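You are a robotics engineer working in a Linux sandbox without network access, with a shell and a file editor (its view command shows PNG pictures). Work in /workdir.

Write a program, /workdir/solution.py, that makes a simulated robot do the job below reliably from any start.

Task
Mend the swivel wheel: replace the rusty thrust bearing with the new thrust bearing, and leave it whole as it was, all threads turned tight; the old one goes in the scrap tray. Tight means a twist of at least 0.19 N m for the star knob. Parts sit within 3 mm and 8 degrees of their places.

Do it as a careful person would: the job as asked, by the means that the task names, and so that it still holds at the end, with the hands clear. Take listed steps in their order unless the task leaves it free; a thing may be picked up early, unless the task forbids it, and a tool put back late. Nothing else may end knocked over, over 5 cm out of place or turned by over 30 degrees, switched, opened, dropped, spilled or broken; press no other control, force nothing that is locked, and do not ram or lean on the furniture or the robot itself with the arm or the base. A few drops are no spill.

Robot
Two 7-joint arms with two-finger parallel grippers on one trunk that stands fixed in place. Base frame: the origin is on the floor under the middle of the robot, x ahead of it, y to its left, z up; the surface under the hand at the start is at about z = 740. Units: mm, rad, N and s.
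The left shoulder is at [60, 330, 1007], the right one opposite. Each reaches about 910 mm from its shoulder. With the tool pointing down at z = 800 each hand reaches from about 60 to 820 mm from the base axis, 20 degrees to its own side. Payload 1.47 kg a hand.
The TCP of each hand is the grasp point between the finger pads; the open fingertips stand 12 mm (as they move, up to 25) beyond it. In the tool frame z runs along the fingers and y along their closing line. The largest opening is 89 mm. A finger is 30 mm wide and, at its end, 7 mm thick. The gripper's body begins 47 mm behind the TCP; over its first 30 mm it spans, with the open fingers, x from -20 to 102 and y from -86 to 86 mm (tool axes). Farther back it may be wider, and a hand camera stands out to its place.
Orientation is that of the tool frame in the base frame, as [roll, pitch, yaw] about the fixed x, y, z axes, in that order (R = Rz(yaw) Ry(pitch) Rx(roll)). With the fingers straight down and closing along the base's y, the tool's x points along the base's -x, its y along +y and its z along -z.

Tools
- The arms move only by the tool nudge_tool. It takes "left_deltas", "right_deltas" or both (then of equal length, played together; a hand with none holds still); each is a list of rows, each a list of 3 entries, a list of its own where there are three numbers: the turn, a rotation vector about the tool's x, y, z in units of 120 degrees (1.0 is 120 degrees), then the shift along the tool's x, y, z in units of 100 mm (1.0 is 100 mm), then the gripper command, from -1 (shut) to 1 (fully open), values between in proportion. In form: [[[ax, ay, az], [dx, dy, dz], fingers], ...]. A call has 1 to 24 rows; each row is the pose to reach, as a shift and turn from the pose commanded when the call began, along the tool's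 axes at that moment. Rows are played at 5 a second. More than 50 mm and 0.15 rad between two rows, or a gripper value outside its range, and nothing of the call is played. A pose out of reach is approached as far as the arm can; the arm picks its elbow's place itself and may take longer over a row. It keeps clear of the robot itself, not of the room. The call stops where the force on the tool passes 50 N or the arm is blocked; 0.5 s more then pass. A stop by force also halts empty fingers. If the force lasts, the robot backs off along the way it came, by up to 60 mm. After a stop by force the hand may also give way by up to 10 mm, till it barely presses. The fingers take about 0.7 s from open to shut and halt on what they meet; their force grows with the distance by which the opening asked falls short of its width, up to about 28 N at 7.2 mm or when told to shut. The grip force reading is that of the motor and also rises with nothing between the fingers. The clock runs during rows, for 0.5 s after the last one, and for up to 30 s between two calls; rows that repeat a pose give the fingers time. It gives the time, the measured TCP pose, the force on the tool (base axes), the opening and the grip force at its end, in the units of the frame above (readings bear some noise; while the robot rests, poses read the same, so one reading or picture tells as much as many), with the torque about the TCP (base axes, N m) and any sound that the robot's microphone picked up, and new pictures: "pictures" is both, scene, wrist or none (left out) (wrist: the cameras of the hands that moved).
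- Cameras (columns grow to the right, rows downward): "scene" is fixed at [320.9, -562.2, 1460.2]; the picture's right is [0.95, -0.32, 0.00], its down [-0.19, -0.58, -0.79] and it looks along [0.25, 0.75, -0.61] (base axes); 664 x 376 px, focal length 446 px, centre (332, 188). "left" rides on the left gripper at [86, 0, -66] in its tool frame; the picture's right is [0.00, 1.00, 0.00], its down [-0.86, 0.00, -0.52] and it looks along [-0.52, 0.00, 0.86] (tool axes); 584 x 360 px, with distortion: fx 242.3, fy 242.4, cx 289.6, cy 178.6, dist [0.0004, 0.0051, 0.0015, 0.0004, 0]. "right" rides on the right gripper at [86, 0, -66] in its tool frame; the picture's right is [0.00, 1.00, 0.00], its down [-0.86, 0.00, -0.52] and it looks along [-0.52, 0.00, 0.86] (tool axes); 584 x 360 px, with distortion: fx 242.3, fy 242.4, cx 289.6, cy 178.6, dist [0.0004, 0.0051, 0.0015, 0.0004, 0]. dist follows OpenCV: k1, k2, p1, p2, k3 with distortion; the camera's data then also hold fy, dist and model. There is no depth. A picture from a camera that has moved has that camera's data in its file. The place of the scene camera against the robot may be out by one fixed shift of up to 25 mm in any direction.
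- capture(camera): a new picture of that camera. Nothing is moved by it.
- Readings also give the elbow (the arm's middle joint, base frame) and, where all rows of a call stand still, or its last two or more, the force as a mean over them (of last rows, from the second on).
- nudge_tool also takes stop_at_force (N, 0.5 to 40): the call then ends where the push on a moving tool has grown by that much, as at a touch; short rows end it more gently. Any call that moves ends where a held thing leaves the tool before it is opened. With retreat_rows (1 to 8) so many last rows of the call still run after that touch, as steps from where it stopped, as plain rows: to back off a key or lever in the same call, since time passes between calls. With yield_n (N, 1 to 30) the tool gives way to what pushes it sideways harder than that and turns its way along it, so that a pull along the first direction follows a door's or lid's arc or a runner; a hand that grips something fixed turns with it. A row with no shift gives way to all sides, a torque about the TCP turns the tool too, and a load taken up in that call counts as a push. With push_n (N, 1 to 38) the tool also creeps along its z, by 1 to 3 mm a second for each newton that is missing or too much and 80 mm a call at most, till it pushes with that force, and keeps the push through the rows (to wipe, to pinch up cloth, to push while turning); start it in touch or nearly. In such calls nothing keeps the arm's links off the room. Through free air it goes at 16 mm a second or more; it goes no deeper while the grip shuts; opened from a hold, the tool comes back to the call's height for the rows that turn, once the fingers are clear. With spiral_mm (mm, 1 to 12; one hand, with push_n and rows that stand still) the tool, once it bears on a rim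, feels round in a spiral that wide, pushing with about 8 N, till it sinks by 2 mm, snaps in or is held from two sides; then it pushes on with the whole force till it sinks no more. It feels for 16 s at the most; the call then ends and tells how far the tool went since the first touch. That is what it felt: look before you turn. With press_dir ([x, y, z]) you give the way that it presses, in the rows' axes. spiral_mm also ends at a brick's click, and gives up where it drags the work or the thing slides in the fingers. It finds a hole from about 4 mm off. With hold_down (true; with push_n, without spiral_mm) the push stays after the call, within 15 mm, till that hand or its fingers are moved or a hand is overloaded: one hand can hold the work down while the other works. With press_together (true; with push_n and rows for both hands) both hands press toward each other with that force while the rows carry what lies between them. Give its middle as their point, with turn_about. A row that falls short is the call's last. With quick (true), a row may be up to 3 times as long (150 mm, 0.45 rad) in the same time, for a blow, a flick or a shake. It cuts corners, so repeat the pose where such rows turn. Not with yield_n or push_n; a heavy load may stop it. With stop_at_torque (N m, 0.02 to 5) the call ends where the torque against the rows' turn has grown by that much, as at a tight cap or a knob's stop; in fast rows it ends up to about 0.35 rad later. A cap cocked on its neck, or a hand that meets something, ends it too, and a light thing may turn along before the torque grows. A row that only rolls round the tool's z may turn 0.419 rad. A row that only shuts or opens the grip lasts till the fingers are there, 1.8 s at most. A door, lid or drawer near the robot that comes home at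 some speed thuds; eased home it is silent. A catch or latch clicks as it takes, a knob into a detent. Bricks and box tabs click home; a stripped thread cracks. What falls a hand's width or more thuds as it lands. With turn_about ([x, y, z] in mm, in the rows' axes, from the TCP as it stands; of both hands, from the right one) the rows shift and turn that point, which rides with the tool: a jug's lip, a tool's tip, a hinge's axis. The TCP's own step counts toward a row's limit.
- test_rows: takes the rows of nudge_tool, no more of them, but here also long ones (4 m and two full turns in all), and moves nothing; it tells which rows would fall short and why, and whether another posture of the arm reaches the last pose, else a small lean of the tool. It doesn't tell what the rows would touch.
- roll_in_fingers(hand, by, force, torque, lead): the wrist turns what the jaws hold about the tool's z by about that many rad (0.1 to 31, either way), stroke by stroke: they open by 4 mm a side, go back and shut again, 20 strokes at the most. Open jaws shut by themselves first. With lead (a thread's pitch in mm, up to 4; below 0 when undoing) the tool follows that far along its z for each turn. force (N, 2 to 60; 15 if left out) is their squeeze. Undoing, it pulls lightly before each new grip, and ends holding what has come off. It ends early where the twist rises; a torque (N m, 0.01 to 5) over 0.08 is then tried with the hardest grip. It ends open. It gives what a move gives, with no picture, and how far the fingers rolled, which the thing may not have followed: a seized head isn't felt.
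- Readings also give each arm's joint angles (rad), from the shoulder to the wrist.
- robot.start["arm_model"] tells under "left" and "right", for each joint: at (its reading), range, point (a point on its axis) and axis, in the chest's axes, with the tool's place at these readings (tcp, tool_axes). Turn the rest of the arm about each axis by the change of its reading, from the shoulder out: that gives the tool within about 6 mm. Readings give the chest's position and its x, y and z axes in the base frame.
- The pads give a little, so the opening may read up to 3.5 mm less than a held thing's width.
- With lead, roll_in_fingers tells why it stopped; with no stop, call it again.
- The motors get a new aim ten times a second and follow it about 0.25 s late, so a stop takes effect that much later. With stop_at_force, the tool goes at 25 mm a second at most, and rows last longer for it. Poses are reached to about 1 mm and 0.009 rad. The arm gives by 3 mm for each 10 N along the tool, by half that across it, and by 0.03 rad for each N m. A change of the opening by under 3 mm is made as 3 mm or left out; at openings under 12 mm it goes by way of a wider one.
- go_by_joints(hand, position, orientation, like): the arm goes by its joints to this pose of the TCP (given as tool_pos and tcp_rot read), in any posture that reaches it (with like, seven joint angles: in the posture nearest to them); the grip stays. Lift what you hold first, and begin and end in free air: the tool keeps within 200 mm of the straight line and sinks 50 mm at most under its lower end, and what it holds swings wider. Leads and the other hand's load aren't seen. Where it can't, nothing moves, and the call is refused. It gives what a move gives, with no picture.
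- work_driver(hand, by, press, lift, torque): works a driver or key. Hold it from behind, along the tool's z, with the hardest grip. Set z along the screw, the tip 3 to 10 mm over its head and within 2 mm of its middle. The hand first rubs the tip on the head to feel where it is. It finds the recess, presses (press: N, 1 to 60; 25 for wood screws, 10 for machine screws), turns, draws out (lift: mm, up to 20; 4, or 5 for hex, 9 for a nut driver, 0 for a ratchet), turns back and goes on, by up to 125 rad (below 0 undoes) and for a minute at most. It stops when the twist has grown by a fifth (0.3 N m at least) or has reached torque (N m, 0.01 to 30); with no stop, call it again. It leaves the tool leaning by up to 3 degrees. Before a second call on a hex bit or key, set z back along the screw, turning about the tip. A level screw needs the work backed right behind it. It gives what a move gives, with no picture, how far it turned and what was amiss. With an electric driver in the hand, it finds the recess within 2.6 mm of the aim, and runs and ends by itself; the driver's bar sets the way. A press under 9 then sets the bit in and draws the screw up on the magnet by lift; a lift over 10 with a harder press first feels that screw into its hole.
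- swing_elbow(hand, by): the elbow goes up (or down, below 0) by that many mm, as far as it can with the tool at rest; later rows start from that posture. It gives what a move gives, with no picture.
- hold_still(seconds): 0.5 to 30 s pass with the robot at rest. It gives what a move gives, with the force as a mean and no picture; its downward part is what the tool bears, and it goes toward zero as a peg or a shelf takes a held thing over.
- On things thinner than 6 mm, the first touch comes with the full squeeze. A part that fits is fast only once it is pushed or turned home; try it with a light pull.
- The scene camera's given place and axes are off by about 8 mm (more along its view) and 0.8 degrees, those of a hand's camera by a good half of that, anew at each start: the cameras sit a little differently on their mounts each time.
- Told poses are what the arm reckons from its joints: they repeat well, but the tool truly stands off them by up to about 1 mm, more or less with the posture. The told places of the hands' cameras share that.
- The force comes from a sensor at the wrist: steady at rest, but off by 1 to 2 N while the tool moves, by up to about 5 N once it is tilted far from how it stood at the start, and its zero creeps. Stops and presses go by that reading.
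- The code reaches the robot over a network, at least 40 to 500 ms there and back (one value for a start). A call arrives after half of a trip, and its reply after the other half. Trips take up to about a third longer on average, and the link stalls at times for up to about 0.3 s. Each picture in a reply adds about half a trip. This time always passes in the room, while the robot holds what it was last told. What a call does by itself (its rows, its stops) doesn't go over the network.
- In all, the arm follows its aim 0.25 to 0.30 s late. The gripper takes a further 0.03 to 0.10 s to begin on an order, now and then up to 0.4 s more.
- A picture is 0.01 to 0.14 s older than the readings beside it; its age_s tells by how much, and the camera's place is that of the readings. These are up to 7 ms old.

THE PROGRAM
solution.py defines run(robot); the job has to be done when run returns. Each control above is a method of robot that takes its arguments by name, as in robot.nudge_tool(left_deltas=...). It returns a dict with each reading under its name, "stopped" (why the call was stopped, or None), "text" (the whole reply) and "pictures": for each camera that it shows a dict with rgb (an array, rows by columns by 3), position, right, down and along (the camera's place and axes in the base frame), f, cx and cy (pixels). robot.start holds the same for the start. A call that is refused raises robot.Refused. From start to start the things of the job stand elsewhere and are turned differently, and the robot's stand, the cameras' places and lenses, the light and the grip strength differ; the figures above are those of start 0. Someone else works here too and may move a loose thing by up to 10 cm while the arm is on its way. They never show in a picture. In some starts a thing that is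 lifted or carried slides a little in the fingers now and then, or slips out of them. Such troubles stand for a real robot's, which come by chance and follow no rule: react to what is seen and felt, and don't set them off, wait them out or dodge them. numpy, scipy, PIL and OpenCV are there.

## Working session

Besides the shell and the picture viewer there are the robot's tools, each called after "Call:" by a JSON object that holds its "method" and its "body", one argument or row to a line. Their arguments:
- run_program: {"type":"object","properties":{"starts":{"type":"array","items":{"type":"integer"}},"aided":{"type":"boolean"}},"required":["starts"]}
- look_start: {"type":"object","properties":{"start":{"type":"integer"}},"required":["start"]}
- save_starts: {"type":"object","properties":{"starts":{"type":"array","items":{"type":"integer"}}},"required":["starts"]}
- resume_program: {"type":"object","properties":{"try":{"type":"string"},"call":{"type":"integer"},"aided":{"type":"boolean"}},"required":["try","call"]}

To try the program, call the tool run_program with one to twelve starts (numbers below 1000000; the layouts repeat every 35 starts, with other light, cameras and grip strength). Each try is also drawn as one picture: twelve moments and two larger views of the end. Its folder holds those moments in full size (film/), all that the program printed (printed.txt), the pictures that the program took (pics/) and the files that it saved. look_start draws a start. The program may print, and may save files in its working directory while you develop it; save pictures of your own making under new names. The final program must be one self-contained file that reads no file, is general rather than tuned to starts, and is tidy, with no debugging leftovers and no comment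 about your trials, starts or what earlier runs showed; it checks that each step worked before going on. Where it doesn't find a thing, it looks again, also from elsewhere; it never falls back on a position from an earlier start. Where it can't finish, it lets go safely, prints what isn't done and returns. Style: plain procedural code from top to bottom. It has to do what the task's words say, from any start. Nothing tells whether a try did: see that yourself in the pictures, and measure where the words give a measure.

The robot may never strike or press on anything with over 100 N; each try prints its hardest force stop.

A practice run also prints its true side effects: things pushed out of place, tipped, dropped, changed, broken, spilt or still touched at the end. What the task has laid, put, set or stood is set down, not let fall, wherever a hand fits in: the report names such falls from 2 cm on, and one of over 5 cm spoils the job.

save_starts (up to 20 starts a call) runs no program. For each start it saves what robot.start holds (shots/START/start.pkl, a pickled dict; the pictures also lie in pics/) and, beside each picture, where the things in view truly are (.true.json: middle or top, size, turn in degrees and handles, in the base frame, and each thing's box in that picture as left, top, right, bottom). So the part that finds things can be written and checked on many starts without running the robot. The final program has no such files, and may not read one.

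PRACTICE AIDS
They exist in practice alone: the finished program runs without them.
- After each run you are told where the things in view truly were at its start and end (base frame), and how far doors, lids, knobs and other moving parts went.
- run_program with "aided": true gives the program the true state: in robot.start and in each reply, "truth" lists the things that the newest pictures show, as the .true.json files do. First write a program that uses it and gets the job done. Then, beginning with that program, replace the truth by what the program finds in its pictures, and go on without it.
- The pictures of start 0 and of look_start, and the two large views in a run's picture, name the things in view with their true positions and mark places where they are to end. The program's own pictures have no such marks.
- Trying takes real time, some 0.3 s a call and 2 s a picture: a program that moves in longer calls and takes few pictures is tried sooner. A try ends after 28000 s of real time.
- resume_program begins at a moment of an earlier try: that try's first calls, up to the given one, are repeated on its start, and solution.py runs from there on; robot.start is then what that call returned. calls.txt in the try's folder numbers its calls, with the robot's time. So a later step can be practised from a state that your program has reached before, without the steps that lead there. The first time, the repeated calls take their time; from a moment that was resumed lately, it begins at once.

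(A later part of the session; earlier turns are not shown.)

```bash
cd /workdir && sed -n 1,480p main.py
```

```text
"""Mend the swivel wheel: swap its rusty thrust bearing for the new one.

The hand cameras are first set right against the robot's own fingers. Parts are then found by laying
their outlines on the pictures' edges, and are moved one at a time; each move is checked by eye.
Lengths are in mm. A pose is a pair (rotation, origin). A hand's stance is (x, y, z, yaw, lean).
"""
import cv2
import numpy as np
from scipy.spatial.transform import Rotation

UP = np.array([0.0, 0.0, 1.0])
RAISE = np.array([0.0, 0.0, 1.0, 0.0, 0.0])
UNTURNED = np.eye(3)
SIDES = {"left": 1, "right": -1}

# Heights above the fork's plate.
TABLE, BOARD, STEM_TOP = -125.0, -113.0, 79.0
SEATS = {"rusty bearing": 0.0, "new bearing": 0.0, "bracket": 12.0, "collar": 54.0, "knob": 67.0}

UPPER_ARM, FOREARM, FOREARM_CRANK, WRIST_OFFSET, HAND_LENGTH = 297.7, 351.2, 0.22, 76.0, 247.0
ROUGH_TABLE_HEIGHT = 740.0
THREAD_PITCH = 1.75
TIGHT = 0.3
LEANS = (0.0, 0.15, -0.15, 0.3, -0.3, 0.45, -0.45, 0.6, -0.6, -0.78, -0.95)
YAWS = np.radians(np.arange(0, 360, 15))

# How a loose thing is sought round a spot: the shifts to try, and the freedom of the fit.
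NEARBY = np.stack(np.meshgrid(np.arange(-16, 16.1, 2), np.arange(-16, 16.1, 2), [0]), -1).reshape(-1, 3)
LYING, PROPPED = [4, 4, 1.2, 0.005, 0.005, 0.15], [4, 4, 6, 0.25, 0.25, 0.15]

# The plan of the table, as a grid.
CELL = 2.0
GRID = np.stack(np.meshgrid(np.arange(100, 1000, CELL), np.arange(-700, 700, CELL), indexing="ij"), -1)

# What is known while the job runs: the last readings, the working hand and its load, the pose of the fork
# ("stack"), each thing's pose ("places") and the spot where it was last seen or lost ("traces").
job = {}


class Mishap(Exception):
    """A step went wrong, and may be tried again."""


class OutOfReach(Mishap):
    """The arm didn't get to where it was sent, though nothing was in its way."""


class Slip(Mishap):
    """The load got away from the fingers."""


class Stuck(Exception):
    """The job can't go on."""


# ---------------------------------------------------------------- shapes


def unit(vectors):
    return vectors / np.maximum(np.linalg.norm(vectors, axis=-1, keepdims=True), 1e-9)


def turn(axis, angle=1.0):
    return Rotation.from_rotvec(np.asarray(axis, float) * angle).as_matrix()


def turn_onto(source, target):
    """The least rotation that brings one direction onto another."""
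    axis = np.cross(source, target)
    if np.linalg.norm(axis) < 1e-6:
        axis = np.cross(source, [0.0, 1.0, 1e-3])
    return turn(unit(axis), np.arccos(np.clip(unit(source) @ unit(target), -1, 1)))


def wrap(angle):
    return (angle + np.pi) % (2 * np.pi) - np.pi


def heading(vector):
    return np.arctan2(vector[1], vector[0])


def lattice(xs, ys, zs):
    return np.stack(np.meshgrid(xs, ys, zs, indexing="ij"), -1).reshape(-1, 3).astype(float)


def placed(points, pose):
    return points @ pose[0].T + pose[1]


def chained(outer, inner):
    return outer[0] @ inner[0], placed(inner[1], outer)


def inverse(pose):
    return pose[0].T, -pose[1] @ pose[0]


def solid_edges(levels, hollow, smooth):
    """Sample the edges of a pile of outlines: point, direction, both faces' normals, and sharpness."""
    ahead = np.roll(levels, -1, axis=1)
    normals = unit(np.cross(ahead - levels + np.roll(ahead - levels, -1, axis=0),
                            np.roll(levels + ahead, -1, axis=0) - levels - ahead))
    above, below = normals.copy(), np.roll(normals, 1, axis=0)
    if not hollow:
        above[-1], below[0] = UP, -UP
    lines = [(levels[i, j], ahead[i, j], above[i, j], below[i, j], True)
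             for i in range(len(levels)) for j in range(levels.shape[1])]
    lines += [(levels[i, j], levels[i + 1, j], normals[i, j], normals[i, j - 1], not smooth)
              for i in range(len(levels) - 1) for j in range(levels.shape[1])]
    samples = []
    for a, b, left, right, sharp in lines:
        count = max(1, round(np.linalg.norm(b - a) / 2.5))
        for share in (np.arange(count) + 0.5) / count:
            samples.append([*(a + share * (b - a)), *unit(b - a), *left, *right, sharp and left @ right < 0.5])
    return np.array(samples)


def round_solid(profile, hole=0.0, lobes=0.0):
    """A solid of revolution from (radius, height) pairs; lobes gives it five bulges."""
    angles = np.linspace(0, 2 * np.pi, 60 if lobes else 40, endpoint=False)
    rings = list(profile) + ([(hole, profile[-1][1]), (hole, profile[0][1])] if hole else [])
    reach = np.array(rings)[:, :1] + lobes * np.cos(5 * angles)
    levels = np.stack([reach * np.cos(angles), reach * np.sin(angles), np.array(rings)[:, 1:] + 0 * reach], -1)
    return {"corners": levels[:len(profile)].reshape(-1, 3), "edges": solid_edges(levels, bool(hole), True),
            "profile": np.array(profile), "hole": hole, "lobes": lobes}


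def box_solid(xs, ys, zs):
    (x0, x1), (y0, y1) = sorted(xs), sorted(ys)
    levels = np.array([[(x0, y0, z), (x1, y0, z), (x1, y1, z), (x0, y1, z)] for z in sorted(zs)], float)
    return {"corners": levels.reshape(-1, 3), "edges": solid_edges(levels, False, False)}


def inside(solids, points, margin):
    """Which points lie deeper than margin in any of the solids."""
    hit = np.zeros(points.shape[:-1], bool)
    x, y, z = points[..., 0], points[..., 1], points[..., 2]
    for solid in solids:
        low, high = solid["corners"].min(0) + margin, solid["corners"].max(0) - margin
        within = (z > low[2]) & (z < high[2])
        if "profile" in solid:
            radius = np.hypot(x, y)
            reach = np.interp(z, solid["profile"][:, 1], solid["profile"][:, 0]) - margin
            if solid["lobes"]:
                reach = reach + solid["lobes"] * np.cos(5 * np.arctan2(y, x))
            hit |= within & (radius < reach) & (radius > (solid["hole"] + margin if solid["hole"] else -1))
        else:
            hit |= within & (x > low[0]) & (x < high[0]) & (y > low[1]) & (y < high[1])
    return hit


def shape(solids, colour, creases=False, **traits):
    """Join solids to one shape; creases says that its inner edges show in a picture."""
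    edges = [solid["edges"][~inside([other for other in solids if other is not solid], solid["edges"][:, :3], -0.1)]
             for solid in solids]
    hulls = [solid["corners"] for solid in solids]
    return {"solids": solids, "hulls": hulls, "corners": np.vstack(hulls), "edges": np.vstack(edges),
            "colour": colour, "creases": creases, **traits}


def ring(radius, hole, colour):
    """A ring with its edges at the middle of their chamfers."""
    return shape([round_solid([(radius, 0.6), (radius, 11.4)], hole=hole)], colour, creases=True,
                 middle=np.array([0, 0, 6.0]), rests=[(0, 0, -1), (1, 0, 0)], symmetry=0)


# rests lists the ways a thing can lie (its downward direction, upright first); symmetry 0 is round.
THINGS = {
    "rusty bearing": ring(19.7, 8.4, "rust"),
    "new bearing": ring(19.5, 8.7, "grey"),
    "collar": ring(14.75, 8.2, "grey"),
    "bracket": shape([round_solid([(14.8, 0), (14.8, 42)], hole=8.6), box_solid((-2.5, 2.5), (14, 40.1), (0.1, 35.5)),
                      box_solid((-27.5, 27.5), (40.1, 43.8), (0.3, 41.5))], "blue", middle=np.array([0, 14.5, 25.0]),
                     rests=[(0, 0, -1), (0, 0, 1), (0, 1, 0), (0.956, -0.294, 0), (-0.956, -0.294, 0)], symmetry=1),
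    "knob": shape([round_solid([(11.75, 0), (11.75, 12.75)]),
                   round_solid([(21.0, 12.75), (22.3, 14.25), (22.3, 22.4), (19.6, 25.7)], lobes=1.95)], "dark",
                  middle=np.array([0, 0, 19.0]), symmetry=5,
                  rests=[(0, 0, -1), (0, 0, 1)] + [(np.cos(angle), np.sin(angle), dip)
                                                   for angle in np.radians([0, 18, 36, 54]) for dip in (0, -0.84)]),
    "tray": shape([box_solid((-59, 59), (-59, 59), (0, 28))], "yellow",
                  middle=np.array([0, 0, 14.0]), rests=[(0, 0, -1)], symmetry=4),
}
TRAY_HULLS = [lattice((-60, 60), (-60, 60), (0, 4))] + [
    lattice(xs, ys, (0, 28)) for wall in ((-60, -57), (57, 60)) for xs, ys in ((wall, (-60, 60)), ((-60, 60), wall))]
# Round the stem: the board, the fork with its wheel and cradle, and the card that leans behind them.
BOARD_HULL = lattice((-110, 190), (-320, 320), (TABLE, BOARD))
FORK_HULL = lattice((-25, 25), (-53, 27), (BOARD, 0))
WHEEL_HULL = lattice((-18, 18), (-92, -53), (BOARD, -12))
CRADLE_HULL = lattice((-34, 34), (-103, 27), (BOARD, -57))
CARD_HULLS = [lattice((205 + 30 * step, 440), (-320, 320), (TABLE, TABLE + 45 * (step + 1))) for step in range(6)]
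FIXTURE_HULLS = [FORK_HULL, WHEEL_HULL, CRADLE_HULL] + CARD_HULLS
STEM_CORE = lattice((-2, 2), (-2, 2), (0, STEM_TOP))
STEM_HULL = round_solid([(8, 0), (8, 66), (6, STEM_TOP)])["corners"]


def tip_reach(opening):
    """How far the fingertips stand beyond the TCP."""
    return float(np.interp(opening, [0, 27, 36, 45, 53, 67, 89], [24.5, 24.8, 24.3, 23.6, 22.4, 19.4, 12.2]))


def finger_shape(opening):
    """Both fingers as the hand's camera sees them, in the tool frame."""
    tip, gap = tip_reach(opening) - 2.55, opening / 2 - 0.15 - 0.005 * opening
    fingers = shape([box_solid((-width, width), (side * (gap + inner), side * (gap + outer)), (tip - back, tip - front))
                     for side in (-1, 1) for width, inner, outer, front, back in
                     ((13.7, 0, 1.87, 0.3, 35.7), (15.1, 1.87, 7.2, 0, 50), (7.9, 6.2, 13.7, 9.7, 50))], "dark")
    edges = fingers["edges"]
    fingers["edges"] = edges[edges[:, 2] > tip - np.where(edges[:, 0] < 0, 38, 32)]
    return fingers


def gripper_hulls(opening):
    """The room that the hand needs, as boxes in the tool frame: five for the body, then the fingers."""
    tip, gap = tip_reach(opening), opening / 2
    body = [((-20, 20), (-62, 62), (-80, -47)), ((-32, 32), (-62, 62), (-115, -80)),
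            ((-62, -20), (-32, 32), (-118, -72)), ((-46, 46), (-62, 62), (-300, -115)),
            ((20, 104), (-26, 26), (-92, -47))]
    finger = [(15, 7.5, (tip - 40, tip)), (9, 14, (tip - 40, tip - 11)),
              (20, 28, (tip - 50, tip - 35)), (20, 42, (-80, tip - 48))]
    fingers = [((-width, width), (side * gap, side * (gap + thick)), heights)
               for side in (-1, 1) for width, thick, heights in finger]
    return [lattice(*box) for box in body + fingers]


def cloud(hulls):
    """Points all over the faces of boxes."""
    faces = []
    for hull in hulls:
        low, high = hull.min(0), hull.max(0)
        points = lattice(*(np.linspace(a, b, 2 + int((b - a) / 9)) for a, b in zip(low, high)))
        faces.append(points[(np.isclose(points, low) | np.isclose(points, high)).any(1)])
    return np.vstack(faces)


# ---------------------------------------------------------------- pictures


def step_up(values, low, high):
    return np.clip((values - low) / (high - low), 0, 1).astype(np.float32)


def blur(image, sigma):
    return cv2.GaussianBlur(image.astype(np.float32), (0, 0), sigma)


def told_camera(picture):
    axes = np.array([picture["right"], picture["down"], picture["along"]], float).T
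    return Rotation.from_matrix(axes).as_matrix(), np.array(picture["position"], float)


def make_view(picture, camera):
    """A picture with its camera's pose and its colour classes, judged against the wood round about."""
    rgb = blur(picture["rgb"], 0.7)
    logs = np.log(blur(rgb, 0.7) + 6)
    light, cool, red = logs.mean(2), logs[..., 2] - logs[..., 0], logs[..., 0] - logs[..., 1]
    wood = (cool < -0.25) & (cool > -1.2) & (light > np.percentile(light, 30))
    if wood.mean() < 0.05:
        wood = light > np.median(light)
    light, cool, red = (values - np.median(values[wood]) for values in (light, cool, red))
    wood = (np.abs(cool) < 0.2) & (np.abs(red) < 0.12) & (light > -1.2)
    cooler = cool - blur(cool * wood, 20) / (blur(wood, 20) + 0.05)
    blue = step_up(cool, 0.85, 1.2)
    colours = {"wood": wood.astype(np.float32), "blue": blue,
               "dark": step_up(-light, 0.5, 1.2) * (1 - blue),
               "grey": step_up(cooler, 0.08, 0.25) * (1 - blue) * step_up(light, -1.4, -1.0),
               "rust": step_up(red, 0.25, 0.45),
               "yellow": step_up(-cool - red, 0.55, 0.9) * step_up(-red, -0.4, -0.25)}
    contrasts = {**colours, "blue": 2 * cool, "dark": 1.5 * (np.minimum(cool, 0.6) - light)}
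    return {"rgb": rgb, "colours": colours, "contrasts": contrasts, "camera": camera,
            "free": np.ones(wood.shape, np.float32),
            "focal": np.array([picture["f"], picture.get("fy", picture["f"])]),
            "centre": np.array([picture["cx"], picture["cy"]]) - 0.5,
            "dist": np.array(picture.get("dist", np.zeros(5)), float)}


def project(view, points):
    local = (points - view["camera"][1]) @ view["camera"][0]
    depth = np.maximum(local[..., 2], 1.0)
    x, y = np.clip(local[..., 0] / depth, -3, 3), np.clip(local[..., 1] / depth, -3, 3)
    k1, k2, p1, p2, k3 = view["dist"]
    r2 = x * x + y * y
    radial = 1 + r2 * (k1 + r2 * (k2 + r2 * k3))
    bent = np.stack([x * radial + 2 * p1 * x * y + p2 * (r2 + 2 * x * x),
                     y * radial + p1 * (r2 + 2 * y * y) + 2 * p2 * x * y], -1)
    return bent * view["focal"] + view["centre"]


def sample(image, pixels):
    if not pixels.size:
        return np.zeros(pixels.shape[:-1] + image.shape[2:])
    grid = np.ascontiguousarray(pixels.reshape(len(pixels), -1, 2), np.float32)
    return cv2.remap(image, grid, None, cv2.INTER_LINEAR).reshape(pixels.shape[:-1] + image.shape[2:])


def masked(view, hulls, pose):
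    """The view without what these convex bodies cover."""
    cover = np.zeros(view["free"].shape, np.uint8)
    for hull in hulls:
        cv2.fillConvexPoly(cover, cv2.convexHull(np.round(project(view, placed(hull, pose))).astype(np.int32)), 1)
    return {**view, "free": view["free"] * (1 - cv2.dilate(cover, np.ones((5, 5), np.uint8)))}


def visible_edges(view, model, pose):
    """The model's edge points that the camera sees, thinned where they crowd, with their pixels and outward normals."""
    edges = model["edges"]
    sight = unit((view["camera"][1] - pose[1]) @ pose[0] - edges[:, :3])
    left, right = (edges[:, 6:9] * sight).sum(1) > 0, (edges[:, 9:12] * sight).sum(1) > 0
    keep = (left != right) | (left & right & (edges[:, 12] > 0) & model["creases"])
    edges, sight = edges[keep], sight[keep]
    steps = np.arange(1.0, 70.0, 2.0)
    if not model["creases"]:
        steps = np.r_[steps, -steps]
    edges = edges[~inside(model["solids"], edges[:, None, :3] + steps[:, None] * sight[:, None], 0.3).any(1)]
    spacing = 1.8 * view["focal"][0] / max(np.linalg.norm(pose[1] - view["camera"][1]), 50)
    squares = np.round(project(view, placed(edges[:, :3], pose)) / spacing) @ [1, 1e4]
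    edges = edges[np.unique(squares, return_index=True)[1]]
    points = placed(edges[:, :3], pose)
    pixels = project(view, points)
    normals = unit(project(view, points + edges[:, 3:6] @ pose[0].T) - pixels)[:, ::-1] * [1, -1]
    outward = project(view, points + (edges[:, 6:9] + edges[:, 9:12]) @ pose[0].T) - pixels
    return points, pixels, normals * np.where((normals * outward).sum(1) < 0, -1, 1)[:, None]


def find_edges(view, model, pixels, normals, span):
    """Look along each normal for the picture's edge: its offset in pixels, and how clear it is."""
    offsets = np.arange(-span - 1.0, span + 1.01, 0.5)
    line = pixels[:, None] + offsets[:, None] * normals[:, None]
    side = normals[:, None, ::-1] * [1, -1]
    tone = (sample(view["rgb"], line) + sample(view["rgb"], line + side) + sample(view["rgb"], line - side)) / 3
    slope = np.linalg.norm(tone[:, 2:] - tone[:, :-2], axis=2) / (tone.mean(axis=(1, 2))[:, None] + 25)
    line, offsets = line[:, 1:-1], offsets[1:-1]
    worth = slope * np.exp(-0.5 * (offsets / span) ** 2) * sample(view["free"], line)
    if not model["creases"]:
        contrast, across = view["contrasts"][model["colour"]], 2.5 * normals[:, None]
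        worth *= step_up(sample(contrast, line - across) - sample(contrast, line + across), 0, 0.5)
    worth = worth[:, 1:-1] * (slope[:, 1:-1] >= slope[:, :-2]) * (slope[:, 1:-1] >= slope[:, 2:])
    rows, best = np.arange(len(pixels)), worth.argmax(1) + 1
    before, peak, after = slope[rows, best - 1], slope[rows, best], slope[rows, best + 1]
    shift = np.clip(0.5 * (before - after) / np.minimum(before - 2 * peak + after, -1e-6), -0.5, 0.5)
    return offsets[best] + 0.5 * shift, step_up(worth.max(1), 0.02, 0.12)


def fit(sights, pose, freedom, pivot=None):
    """Move a pose till the models' edges lie on the pictures' edges; sights pairs views with models.

    freedom holds the shifts along, and turns about, the three axes that are to be expected.
    Returns the pose and the share of the edges that were found.
    """
    (rotation, origin), moved, share = pose, np.zeros(6), 0.0
    for span in (5, 4, 3, 2, 2):
        about = origin + rotation @ sights[0][1]["middle"] if pivot is None else pivot
        slopes, gaps, weights, count = [], [], [], 0
        for view, model in sights:
            points, pixels, normals = visible_edges(view, model, (rotation, origin))
            free = sample(view["free"], pixels) > 0.99
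            count += max(free.sum(), 0.5 * len(free))
            points, pixels, normals = points[free], pixels[free], normals[free]
            gap, weight = find_edges(view, model, pixels, normals, span)
            pull = np.stack([((project(view, points + 0.1 * axis) - pixels) * normals).sum(1) / 0.1
                             for axis in UNTURNED], 1)
            slopes.append(np.c_[pull, np.cross(points - about, pull)] * freedom)
            gaps.append(gap)
            weights.append(weight)
        slopes, gaps, weights = np.vstack(slopes), np.concatenate(gaps), np.concatenate(weights)
        change = np.zeros(6)
        for scale in np.geomspace(span, max(0.6, span / 4), 5):
            robust = 0.4 * weights / (1 + ((gaps - slopes @ change) / scale) ** 2) ** 2
            change = np.linalg.solve((slopes.T * robust) @ slopes + np.eye(6), slopes.T @ (robust * gaps) - moved)
        moved += change
        spin = turn((change * freedom)[3:])
        rotation, origin = spin @ rotation, about + spin @ (origin - about) + (change * freedom)[:3]
        share = float(np.sum(weights * np.exp(-0.5 * ((gaps - slopes @ change) / 0.8) ** 2)) / max(count, 1))
    return (rotation, origin), share


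def likeness(view, model, pose, shifts):
    """How well the picture shows the model's outline and colour, for each shift of the pose."""
    points, _, normals = visible_edges(view, model, pose)
    stride = 1 + len(points) // 90
    pixels, across = project(view, points[::stride] + shifts[:, None]), 2.2 * normals[::stride]
    inner, outer = sample(view["rgb"], pixels - across), sample(view["rgb"], pixels + across)
    edge = step_up(np.linalg.norm(inner - outer, axis=2) / ((inner + outer).mean(2) / 2 + 25), 0.05, 0.4)
    contrast = view["contrasts"][model["colour"]]
    parting = np.clip(sample(contrast, pixels - across) - sample(contrast, pixels + across), -1, 1)
    return ((edge + parting) * sample(view["free"], pixels)).mean(1)


def seek(views, model, poses, shifts, freedom):
    """Try each pose at each shift, refine the likeliest, and return the best fit."""
    tried = []
    for rotation, origin in poses:
        scores = sum(likeness(view, model, (rotation, origin), shifts) for view in views)
        tried.append((scores.max(), (rotation, origin + shifts[scores.argmax()])))
    tried.sort(key=lambda entry: -entry[0])
    sights = [(view, model) for view in views]
    return max((fit(sights, pose, freedom) for _, pose in tried[:8]), key=lambda entry: entry[1])


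def spins(model, upright=True):
    """The turns about the vertical that give a thing another look."""
    period = 360 / model["symmetry"] if model["symmetry"] and upright else 1 if upright else 360
    return [turn(UP, np.radians(angle)) for angle in np.arange(0, period, 9)]


def resting(model, rotation, spot, level):
    """The pose of a thing that lies on this level with its middle over the spot."""
    origin = np.append(spot[:2], 0.0) - rotation @ model["middle"]
    origin[2] = level - (model["corners"] @ rotation[2]).min()
    return rotation, origin


def depth_within(hull, spot):
    """How far a spot lies within the ground plan of a box that stands round the stem."""
    flat = placed(spot, inverse(job["stack"]))[:2]
    return min(*(flat - hull.min(0)[:2]), *(hull.max(0)[:2] - flat))


def levels_at(name, spot):
    """The heights at which a thing may lie near this spot: in the tray, on the fork, the table or the board."""
    if name != "tray" and in_tray(spot):
        return [job["places"]["tray"][1][2] + 4]
    if depth_within(FORK_HULL, spot) > 0:
        return [job["stack"][1][2]]
    depth = depth_within(BOARD_HULL, spot)
    return [job["stack"][1][2] + level for level, likely in ((TABLE, depth < 20), (BOARD, depth > -20)) if likely]


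def in_tray(spot):
    return "tray" in job["places"] and np.abs(placed(spot, inverse(job["places"]["tray"]))[:2]).max() < 54


def uncluttered(view, name, level):
    """The view without the other parts, and without the fixtures that stand higher than this level."""
    higher = [hull for hull in [STEM_HULL] + FIXTURE_HULLS if job["stack"][1][2] + hull[:, 2].max() > level + 1]
    view = masked(view, higher, job["stack"])
    for other, pose in job["places"].items():
        if other not in (name, "tray"):
            view = masked(view, THINGS[other]["hulls"], pose)
    return view


def sightings(view, name):
    """Spots within reach where a patch of the thing's colour and size lies, the clearest first."""
    model = THINGS[name]
    radius = np.ptp(model["corners"][:, 0]) / 2 / CELL
    level = job["stack"][1][2] + (TABLE + BOARD) / 2
    view = uncluttered(view, name, level)
    points = np.dstack([GRID, np.full(GRID.shape[:2], level + model["middle"][2])])
    pixels = project(view, points)
    patch, wood = (blur(sample(view["colours"][colour] * view["free"], pixels), 0.5 * radius)
                   for colour in (model["colour"], "wood"))
    rim = [np.round(2.3 * radius * turn(UP, angle)[0, :2]).astype(int) for angle in YAWS[::2]]
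    alike, bare = (np.array([np.roll(image, step, (0, 1)) for step in rim]) for image in (patch, wood))
    score = (patch - 0.6 * alike.max(0) - alike.mean(0)) * (0.3 + bare.mean(0))
    span = np.min([np.linalg.norm(GRID - shoulder[:2], axis=2) for shoulder in job["shoulders"].values()], axis=0)
    in_reach = (span < 780) & (GRID[..., 0] > 230)
    peaks = in_reach & (score > 0.06) & (score == cv2.dilate(score, np.ones((21, 21), np.uint8)))
    return points[peaks][np.argsort(-score[peaks])]


# ---------------------------------------------------------------- moving


def order(control, **arguments):
    try:
        job["now"] = getattr(job["robot"], control)(**arguments)
    except job["robot"].Refused as refusal:
        raise Mishap(f"{control} was refused: {refusal}") from None
    return job["now"]["stopped"] or ""


def reading(name):
    return np.array(job["now"][f"{job['hand']}_{name}"], float)


def tool_pose():
    return Rotation.from_euler("xyz", reading("tcp_rot")).as_matrix(), reading("tool_pos")
```

View /workdir/runs/026_start374/film.png

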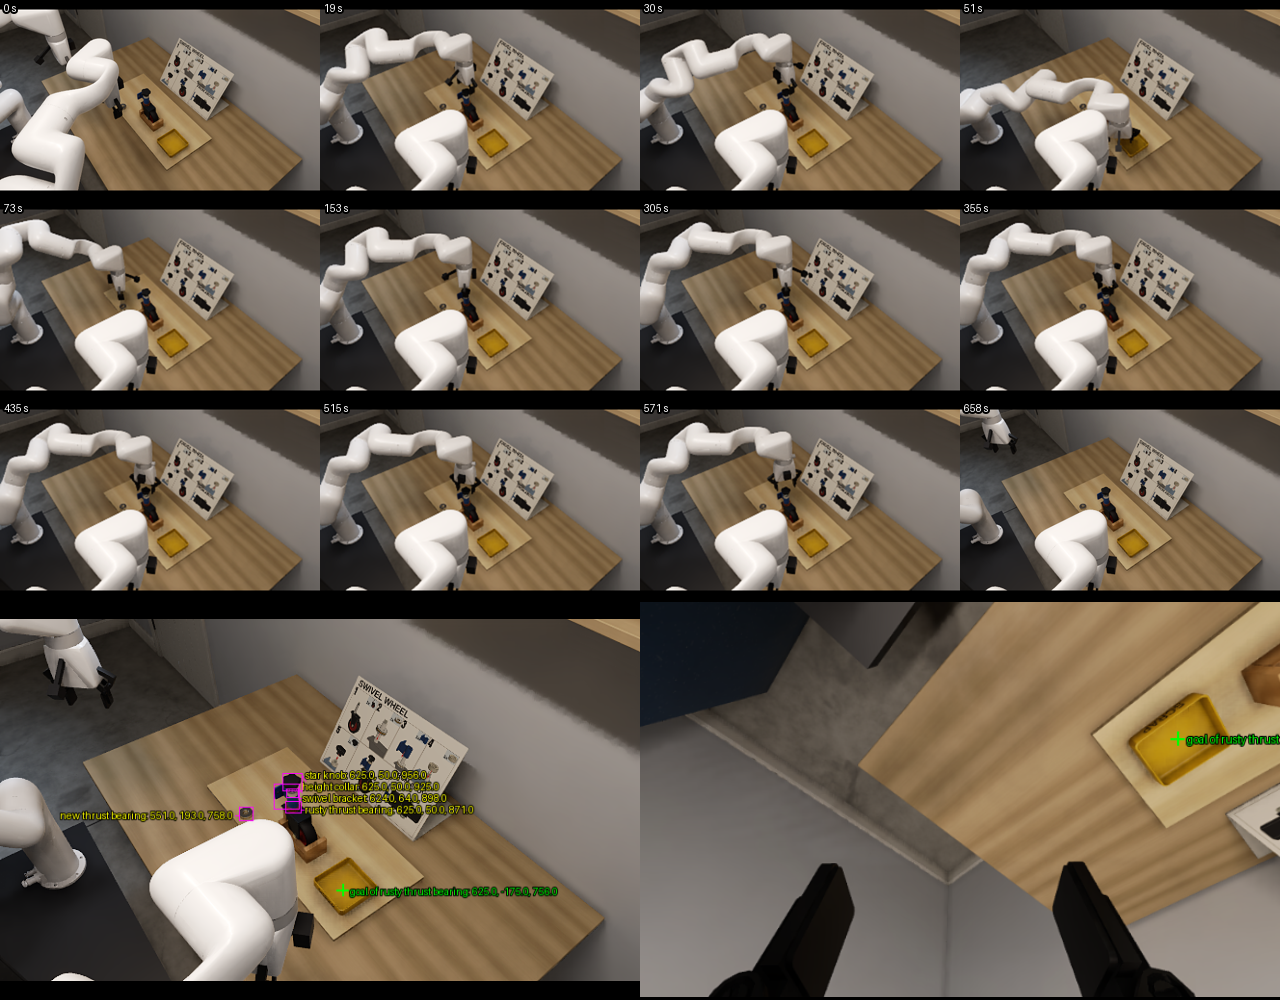

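```bash
cd /workdir && sed -n 480,960p main.py
```

```text
def pose_of(stance):
    """At yaw 0 the camera is on the robot's side; a lean over 0 lowers the camera's side."""
    return turn(UP, stance[3]) @ turn([0, 1, 0], -stance[4]) @ np.diag([-1.0, 1.0, -1.0]), np.array(stance[:3])


def bearing_from_shoulder(hand, stance):
    return heading(stance[:3] - job["shoulders"][hand])


def present_stance():
    """The stance of the working hand, with its yaw counted as the wrist is wound."""
    axes, position = tool_pose()
    wound = bearing_from_shoulder(job["hand"], position) + np.pi + SIDES[job["hand"]] * reading("joint angles")[6]
    yaw = wound + wrap(np.arctan2(-axes[0, 1], axes[1, 1]) - wound)
    return np.r_[position, yaw, np.arctan2(-axes[2, 0], -axes[2, 2])]


def unwound(target):
    """The same stance, with the yaw that the wrist gets to without passing the end of its roll."""
    yaw, line = present_stance()[3], bearing_from_shoulder(job["hand"], target)
    change = wrap(target[3] - yaw)
    return np.r_[target[:3], yaw + change if abs(change) < 0.2 else line + (target[3] - line) % (2 * np.pi), target[4]]


def is_alike(stance, other, shift, angle):
    return np.abs(stance - other)[:3].max() < shift and np.abs(wrap((stance - other)[3:])).max() < angle


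def arm_posture(hand, stance):
    """With the elbow up: the span from shoulder to wrist, and the wrist's bend, which flips over below 0."""
    along = pose_of(stance)[0][:, 2]
    forearm = reach = stance[:3] - HAND_LENGTH * along - job["shoulders"][hand]
    for _ in range(3):
        arm = reach - WRIST_OFFSET * unit(forearm - (forearm @ along) * along)
        span, outward = np.linalg.norm(arm), unit(arm * [1, 1, 0])
        at_wrist = np.arccos(np.clip((FOREARM ** 2 + span ** 2 - UPPER_ARM ** 2) / (2 * FOREARM * span), -1, 1))
        slope = np.arcsin(arm[2] / span) - at_wrist - FOREARM_CRANK
        forearm = np.cos(slope) * outward + np.sin(slope) * UP
    return span, along @ (np.sin(slope) * outward - np.cos(slope) * UP)


def strain(hand, stance):
    """How awkward a stance is for the arm; endless where it is out of reach."""
    span, bend = arm_posture(hand, stance)
    slack = min(UPPER_ARM + FOREARM - span, span - 240)
    roll = abs(wrap(stance[3] - bearing_from_shoulder(hand, stance)))
    missed = any(arm == hand and is_alike(stance, other, 50, 0.3) for arm, other in job["missed stances"])
    if slack < 0 or bend < 0.15 or roll < 0.2 or stance[0] < 230 or missed:
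        return np.inf
    return 0.15 * max(0, 30 - slack) + 12 * max(0, 0.4 - bend) + 4 * max(0, 0.6 - roll)


def play(rows, **options):
    """Play (turn, shift) rows with the working hand, and notice a load that has got away."""
    grip = float(np.clip(job["openings"][job["hand"]] / 44.5 - 1, -1, 1))
    rows = [[(np.array(spin) / np.radians(120)).tolist(), (np.array(shift) / 100).tolist(), grip]
            for spin, shift in rows]
    stopped = order("nudge_tool", **{job["hand"] + "_deltas": rows}, **options)
    name = job["held"]
    if name and ("held thing" in stopped or reading("grip_width") < job["least width"]):
        job["held"], job["traces"][name] = None, placed(THINGS[name]["middle"], chained(tool_pose(), job["hold"]))
        raise Slip(f"the {name} slipped out of the fingers")
    return stopped


def stand_still(**options):
    return play([((0, 0, 0), (0, 0, 0))], **options)


def set_opening(opening):
    job["openings"][job["hand"]] = opening
    stand_still()


def move(target, step=30.0, touch=None, aim=None):
    """Go straight to a stance, maybe on the way to an aim. With touch, stop at that force, and tell whether it came."""
    target = unwound(target)
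    for _ in range(8):
        (axes, here), start = tool_pose(), present_stance()
        count = int(max(np.linalg.norm((target - start)[:3]) / step, np.abs(target - start)[3:].sum() / 0.12)) + 1
        poses = [pose_of(start + (target - start) * row / count) for row in range(1, min(count, 24) + 1)]
        rows = [(Rotation.from_matrix(axes.T @ way).as_rotvec(), (origin - here) @ axes) for way, origin in poses]
        stopped = play(rows, **({"stop_at_force": touch} if touch else {}))
        if stopped and touch:
            return True
        if stopped:
            raise Mishap(f"the hand was stopped: {stopped}")
        if count <= 24 and is_alike(target, present_stance(), 6, 0.08):
            return False
        if is_alike(start, present_stance(), 4, 0.04):
            break
    if not is_contorted():
        job["missed stances"].append((job["hand"], target if aim is None else aim))
    raise OutOfReach("the arm doesn't reach that far")


def height_map(margin, skip=None):
    """The height of whatever is known to stand on the table, widened by a margin."""
    bodies = [placed(hull, job["stack"]) for hull in [BOARD_HULL, STEM_CORE] + FIXTURE_HULLS]
    for name, pose in job["places"].items():
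        if name != skip:
            bodies += [placed(hull, pose) for hull in (TRAY_HULLS if name == "tray" else THINGS[name]["hulls"])]
    heights = np.full(GRID.shape[:2], job["stack"][1][2] + TABLE, np.float32)
    for body in sorted(bodies, key=lambda body: body[:, 2].max()):
        cv2.fillConvexPoly(heights, cv2.convexHull(np.stack(cells(body)[::-1], 1)), float(body[:, 2].max()))
    size = 2 * round(margin / CELL) + 1
    return cv2.dilate(heights, cv2.getStructuringElement(cv2.MORPH_ELLIPSE, (size, size)))


def cells(points):
    index = np.clip(np.round((points[:, :2] - GRID[0, 0]) / CELL), 0, np.array(GRID.shape[:2]) - 1).astype(np.int32)
    return index[:, 0], index[:, 1]


def rise(heights, points):
    """How far these points must go up to be clear of the height map."""
    return float((heights[cells(points)] - points[:, 2]).max())


def hand_cloud():
    """The working hand with its load, as points in the tool frame."""
    points = cloud(gripper_hulls(float(reading("grip_width"))))
    if job["held"]:
        points = np.vstack([points, placed(cloud(THINGS[job["held"]]["hulls"]), job["hold"])])
    return points


def is_near(target):
    miss = np.abs(unwound(target) - present_stance())
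    return miss[:3].max() < 8 and miss[3:].max() < 0.15


def easy_lean(stance):
    """The lean nearest to this stance's that neither stretches the arm nor flips the wrist."""
    for change in sorted(np.linspace(-0.9, 0.9, 37), key=abs):
        span, bend = arm_posture(job["hand"], np.r_[stance[:4], stance[4] + change])
        if span < UPPER_ARM + FOREARM - 12 and bend > 0.15 and -1.1 < stance[4] + change < 0.75:
            return stance[4] + change
    return stance[4]


def follow_route(target):
    """Go straight up, over all that is in the way like a taut string, and straight down."""
    heights, points = np.maximum(height_map(14), job["stack"][1][2] + TABLE + 30), hand_cloud()
    path = np.linspace(present_stance(), unwound(target), 30)
    direct = path[:, 2].copy()
    for _ in range(2):
        path[1:-1, 4] = [easy_lean(stance) for stance in path[1:-1]]
        clear = [stance[2] + 11 + rise(heights, placed(points, pose_of(stance))) for stance in path]
        path[:, 2] = np.maximum(direct, [max(clear[max(0, index - 1):index + 2]) for index in range(len(path))])
    if path[0, 2] > direct[0] + 2:
        move(path[0], aim=target)
    while len(path) > 1:
        cuts = [np.linspace(path[0], path[end], end + 1) - path[:end + 1] for end in range(1, len(path))]
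        path = path[max(len(cut) - 1 for cut in cuts if cut[:, 2].min() > -3 and np.abs(cut[:, 4]).max() < 0.08):]
        move(path[0], aim=target)
    if path[0, 2] > direct[-1]:
        move(target)


def is_contorted():
    swing, _, swivel, _, twist, bend, _ = reading("joint angles")
    return abs(swing) > 2.2 or abs(swivel) > 1.8 or abs(twist) > 2.1 or bend < 0


def travel(target):
    """Go to a stance; an arm that has wound itself up is first set right in free air."""
    if is_contorted():
        rest = rest_stance(job["hand"])
        try:
            follow_route(np.r_[rest[:3], present_stance()[3:]])
        except OutOfReach:
            move(np.r_[present_stance()[:2], rest[2] - 70, present_stance()[3:]])
        raise_elbow(rest)
    if is_near(target):
        move(target)
        return
    _, tilt, swivel, elbow, *_ = reading("joint angles")
    if abs(swivel) > 1 and tilt > 0 and elbow < 1.9:
        order("swing_elbow", hand=job["hand"], by=200)
    follow_route(target)


def lift_clear(least=40.0):
    """Rise straight up, gently, till the hand and its load are over what they were among."""
    start = present_stance()
    lift = max(least, 11 + rise(height_map(6), placed(hand_cloud(), pose_of(start))))
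    return not move(start + RAISE * lift, step=5, touch=10)


def raise_elbow(stance):
    """Go to a stance in free air by the joints, so that the elbow is up and the shoulder far from its ends."""
    rotation, origin = pose_of(stance)
    try:
        order("go_by_joints", hand=job["hand"], position=origin.tolist(),
              orientation=Rotation.from_matrix(rotation).as_euler("xyz").tolist(),
              like=[0.5, -0.6, 0.0, 1.9, 0.0, 1.3, float(reading("joint angles")[6])])
    except Mishap as mishap:
        print(f"The elbow stays as it is: {mishap}.")
    move(stance)


def rest_stance(hand):
    return np.array([300.0, 400.0 * SIDES[hand], 1150.0, 0.8 * SIDES[hand], 0.0])


def use(hand):
    """Go on with this hand; the other one waits out of the way."""
    if hand != job["hand"]:
        (travel if job["stack"] else move)(rest_stance(job["hand"]))
        job["hand"] = hand
        if hand in job["mounts"]:
            raise_elbow(rest_stance(hand))
    if hand not in job["mounts"]:
        calibrate()


# ---------------------------------------------------------------- looking


def snapshot():
    stand_still(pictures="wrist")
    return job["now"]["pictures"][job["hand"]]


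def calibrate():
    """Find where the hand's camera truly sits, from the outline of the fingers over the table."""
    side = SIDES[job["hand"]]
    for x, y, yaw in ((340, 160, 0.2), (300, 60, 0.5), (380, 260, 1.0)):
        raise_elbow(np.array([x, side * y, 1100, side * yaw, -0.6]))
        sights = []
        for opening in (46, 89):
            set_opening(opening)
            picture = snapshot()
            told = chained(inverse(tool_pose()), told_camera(picture))
            sights.append((make_view(picture, told), finger_shape(float(reading("grip_width")))))
        shifts = lattice(*[np.arange(-15, 15.1, 1.25)] * 3)
        scores = sum(likeness(view, fingers, (UNTURNED, np.zeros(3)), shifts) for view, fingers in sights)
        pose, share = max((fit(sights, (UNTURNED, shift), [5, 5, 5, 0.008, 0.008, 0.008], told[1])
                           for shift in shifts[np.argsort(-scores)[:6]]), key=lambda entry: entry[1])
        if share > 0.6:
            job["mounts"][job["hand"]] = chained(inverse(pose), told)
            return
    raise Mishap("the fingers aren't clear in the hand's camera")


def look(knocked=False):
    """A view from the working hand, less what its fingers and its load hide."""
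    picture = snapshot()
    view = make_view(picture, chained(tool_pose(), job["mounts"][job["hand"]]))
    view = masked(view, gripper_hulls(float(reading("grip_width")))[5:], tool_pose())
    if job["held"]:
        measure_hold(view, knocked)
        view = masked(view, THINGS[job["held"]]["hulls"], chained(tool_pose(), job["hold"]))
    return view


def look_at(point, nearest=180.0, unlike=None):
    """A view of a point from as near as the arms and the room allow, and from another side than the view unlike."""
    use(job["hand"])
    heights, points, options = height_map(14), hand_cloud(), []
    axes, eye = job["mounts"][job["hand"]]
    for hand in [job["hand"]] if job["held"] or unlike else SIDES:
        for distance, yaw, lean in lattice(nearest + np.array([0, 60, 140]), YAWS, (0, 0.3, -0.3, -0.6)):
            stance = np.r_[point - pose_of([0, 0, 0, yaw, lean])[0] @ (eye + distance * axes[:, 2]), yaw, lean]
            sight_line = np.linspace(placed(eye, pose_of(stance)), point, 20)[:-3]
            if unlike and unit(sight_line[0] - point) @ unit(unlike["camera"][1] - point) > 0.83:
                continue
            cost = strain(hand, stance) + distance / 10 + 6 * abs(lean) + effort(hand, stance)
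            if cost < np.inf and rise(heights, placed(points, pose_of(stance))) < -11:
                options.append((cost + 40 * (rise(heights, sight_line) > 0), hand, stance))
    if not options:
        return None
    _, hand, stance = min(options, key=lambda option: option[0])
    try:
        use(hand)
        travel(stance)
    except OutOfReach:
        return None
    return look()


def effort(hand, stance):
    return abs(unwound(stance)[3] - present_stance()[3]) if hand == job["hand"] else 25.0


def measure_hold(view, knocked):
    """Bring up to date how the load sits in the fingers: unless knocked, it has likely only slid down, if at all."""
    name = job["held"]
    model, level = THINGS[name], pose_of([0, 0, 0, 0, present_stance()[4]])
    view = {**view, "camera": chained(level, job["mounts"][job["hand"]])}
    if name != "knob":
        view["free"] = np.ones_like(view["free"])
    hold = chained(level, job["hold"])
    middle = placed(model["middle"], hold)
    turned = [hold[0] @ spin for spin in (spins(model) if name == "knob" else [UNTURNED])]
    aside, tipped, fits = np.arange(-8, 8.1), np.arange(-0.9, 0.91, 0.1), [(0.25, hold)]
    heights = np.arange(-14, 8.1 if knocked else 2.1)
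    cases = (0, [0], [0], 0.2, 0.002), (0.2, [0], aside, 2, 0.002), (0.28, tipped, aside, 2, 0.1)
    for doubt, tilts, sideways, give, tip in cases:
        poses = [centred(model, turn([0, 1, 0], tilt) @ way, middle) for tilt in tilts for way in turned]
        freedom = [give, 0.5, 3, 0.003, tip, 0.2 if name == "knob" else 0.01]
        pose, share = seek([view], model, poses, lattice(sideways, [0], heights), freedom)
        fits.append((share - doubt * (0.3 if knocked else 1), pose))
    job["hold"] = chained(inverse(level), max(fits, key=lambda entry: entry[0])[1])


def centred(model, rotation, middle):
    """The pose in the tool frame of a thing that the fingers have shut on."""
    across = model["corners"] @ rotation[1]
    origin = middle - rotation @ model["middle"]
    origin[1] = -(across.min() + across.max()) / 2
    return rotation, origin


def on_stem(name):
    offset = job["places"][name][1] - job["stack"][1]
    return np.linalg.norm(offset[:2]) < 7 and -5 < offset[2] < STEM_TOP + 5


def colour_share(view, model, pose):
    """How much of a thing's patch in the picture has its colour."""
    patch = view["free"] - masked(view, model["hulls"], pose)["free"]
    return (view["colours"][model["colour"]] * patch).sum() / max(patch.sum(), 1)


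def note(name, pose):
    job["places"][name] = pose
    job["traces"][name] = placed(THINGS[name]["middle"], pose)


def accept(views, name, pose, share, least):
    """Note a thing's pose if its colour is there, and at least so much of its outline.

    Bare steel on the table may mirror what stands by it: there a clear outline does alone.
    """
    colour = np.mean([colour_share(view, THINGS[name], pose) for view in views])
    mirrors = THINGS[name]["colour"] == "grey" and pose[1][2] < job["stack"][1][2] - 20
    if not (share > least and colour > 0.22 and share + colour > least + 0.5 or mirrors and share > least + 0.18):
        return False
    note(name, pose)
    return True


def see_on_stem(view, name):
    """Find a part on the stem: on its seat, unless it fits clearly better higher up or with the stem swayed."""
    model, (rotation, origin) = THINGS[name], job["stack"]
    if name != "knob":
        top = SEATS[name] + model["corners"][:, 2].max()
        view = masked(view, [np.maximum(STEM_HULL, [-np.inf, -np.inf, top])], job["stack"])
    poses = [(spin @ rotation, origin + SEATS[name] * UP) for spin in spins(model)]
    aside, higher, fits = np.arange(-4, 4.1), np.arange(0, STEM_TOP - SEATS[name] + 1), []
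    for doubt, sway, heights, give in ((0, [0], [0], 0.3), (0.12, aside, [0], 0.3), (0.15, [0], higher, 1.2)):
        pose, share = seek([view], model, poses, lattice(sway, sway, heights), [0.8, 0.8, give, 0.01, 0.01, 0.15])
        fits.append((share - doubt, pose, share))
    _, pose, share = max(fits, key=lambda entry: entry[0])
    if name == "collar":
        # The bare top of the blue tube has the same outline.
        share -= 1.5 * colour_share(view, {**model, "colour": "blue"}, pose)
    return accept([view], name, pose, share, 0.42)


def see_unmoved(view, name):
    """Find a loose thing about where it was last, and lying the same way; if it hasn't moved, its outline will do."""
    model, rotation, middle = THINGS[name], job["places"][name][0], job["traces"][name]
    down = min((rotation @ unit(np.array(rest, float)) for rest in model["rests"]), key=lambda way: way[2])
    ways = [turn_onto(down, -UP) @ rotation] + ([rotation] if down[2] > -0.98 else [])
    levels = levels_at(name, middle)
    view = uncluttered(view, name, levels[0])
    poses = [resting(model, way, middle, level) for way in ways for level in levels]
    pose, share = seek([view], model, poses, NEARBY, LYING)
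    if share > 0.55 and np.linalg.norm(placed(model["middle"], pose) - middle) < 8:
        note(name, pose)
        return True
    return accept([view], name, pose, share, 0.22 if name == "tray" else 0.42)


def see_loose(views, name, spot):
    """Find a thing that lies any way near a spot; with two views it may also be propped against something."""
    model, levels = THINGS[name], levels_at(name, spot)
    views = [uncluttered(view, name, levels[0]) for view in views]
    poses = [resting(model, spin @ turn_onto(np.array(down, float), -UP), spot, level)
             for down in model["rests"] for spin in spins(model, down[2] in (-1, 1)) for level in levels]
    pose, share = seek(views, model, poses, NEARBY, LYING)
    if len(views) == 1:
        return accept(views, name, pose, share, 0.28)
    propped = seek(views, model, poses, NEARBY + 3 * UP, PROPPED) if share < 0.6 else (pose, share)
    return accept(views, name, *(propped if propped[1] > share + 0.12 else (pose, share)), 0.42)


def examine(name, spot):
    """Go near a spot and, if the thing seems to lie there, make sure from a second side."""
    nearest, trace = 280 if name == "tray" else 180, job["traces"].get(name)
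    view = look_at(spot, nearest)
    if not view:
        return False
    spot = next((seen for seen in sightings(view, name) if np.linalg.norm(seen - spot) < 50), spot)
    if not see_loose([view], name, spot):
        return False
    second = look_at(job["traces"][name], nearest, unlike=view)
    if see_loose([view, second or view], name, job["traces"][name]):
        return True
    del job["places"][name]
    job["traces"][name] = trace
    return False


def surveys(name, attempt):
    """Views of the table from one side after another; till a thing was first seen, those of the start."""
    if job["traces"].get(name) is None:
        yield from job["first views"]
    for offset in ((-160, 0), (0, 160), (0, -160), (100, 0), (-200, 250), (-200, -250), (120, 250), (120, -250)):
        view = look_at(placed(np.array([*offset, TABLE]), job["stack"]), 330 - 60 * attempt)
        if view:
            yield view
    picture = job["robot"].capture(camera="scene")["pictures"]["scene"]
    yield make_view(picture, told_camera(picture))


def search(view, name):
    return view is not None and any(examine(name, spot) for spot in sightings(view, name)[:2])


def search_stem(name):
    view = look_at(job["stack"][1] + (SEATS[name] + 25) * UP)
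    return view is not None and see_on_stem(view, name)


def find(name):
    """Look for a thing where it was last, on the stem and the fork, and then all round."""
    job["places"].pop(name, None)
    trace, origin = job["traces"].get(name), job["stack"][1]
    for attempt in range(3):
        if trace is not None:
            is_part, near_stem = name in SEATS, np.linalg.norm((trace - origin)[:2]) < 60
            below = np.r_[trace[:2], origin[2] + TABLE + 15]
            if is_part and near_stem and search_stem(name):
                return
            if search(look_at(below, 230 if is_part else 330), name) or not near_stem and examine(name, below):
                return
            if is_part and (examine(name, placed(np.array([0, -37, 6.0]), job["stack"])) or search_stem(name)):
                return
        if any(search(view, name) for view in surveys(name, attempt)):
            return
    raise Stuck(f"the {name} isn't to be seen")


def guess_stack(views):
    """The likeliest place for a dark knob over a blue tube over a rusty ring."""
    places = lattice(np.arange(250, 900, 5), np.arange(-500, 500, 5), [ROUGH_TABLE_HEIGHT - TABLE])
    votes = np.zeros(len(places))
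    for view in views:
        facing = unit((view["camera"][1] - places) * [1, 1, 0])
        seen = [sample(blur(view["colours"][colour] * view["free"], 1.5),
                       project(view, places + radius * facing + height * UP).reshape(-1, 200, 2)).ravel()
                for colour, radius, height in (("dark", 0, 88), ("blue", 15, 26), ("rust", 19, 8))]
        votes += np.prod(np.array(seen) + 0.15, axis=0)
    return places[votes.argmax()]


def measure_stack(guess):
    """Fit the knob from three sides for the stem's place, and the bracket for the way it faces."""
    knob, line = THINGS["knob"], bearing_from_shoulder(job["hand"], guess)
    side = SIDES[job["hand"]]
    move(np.r_[guess + [-45 * np.cos(line), -45 * np.sin(line), 160], line + 0.5 * side, 0])
    shifts = lattice(*[np.arange(-24, 24.1, 3)] * 2, np.arange(-24, 24.1, 8))
    freedom = [5, 5, 5, 0.003, 0.003, 0.2]
    pose, share = seek([look()], knob, [(spin, guess + SEATS["knob"] * UP) for spin in spins(knob)], shifts, freedom)
    if share < 0.4:
        return False
    views = []
    for angle in (0.5, 0.5 + np.pi / 2, 0.5 + np.pi):
        move(np.r_[pose[1] + 58 * UP, line + angle * side, 0])
        views.append(look())
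        pose, share = fit([(view, knob) for view in views], pose, freedom)
    origin = pose[1] - SEATS["knob"] * UP
    collar_pose = UNTURNED, origin + SEATS["collar"] * UP
    views = [masked(masked(view, knob["hulls"], pose), THINGS["collar"]["hulls"], collar_pose) for view in views]
    bracket, seat = THINGS["bracket"], origin + SEATS["bracket"] * UP
    spin = max(spins(bracket),
```

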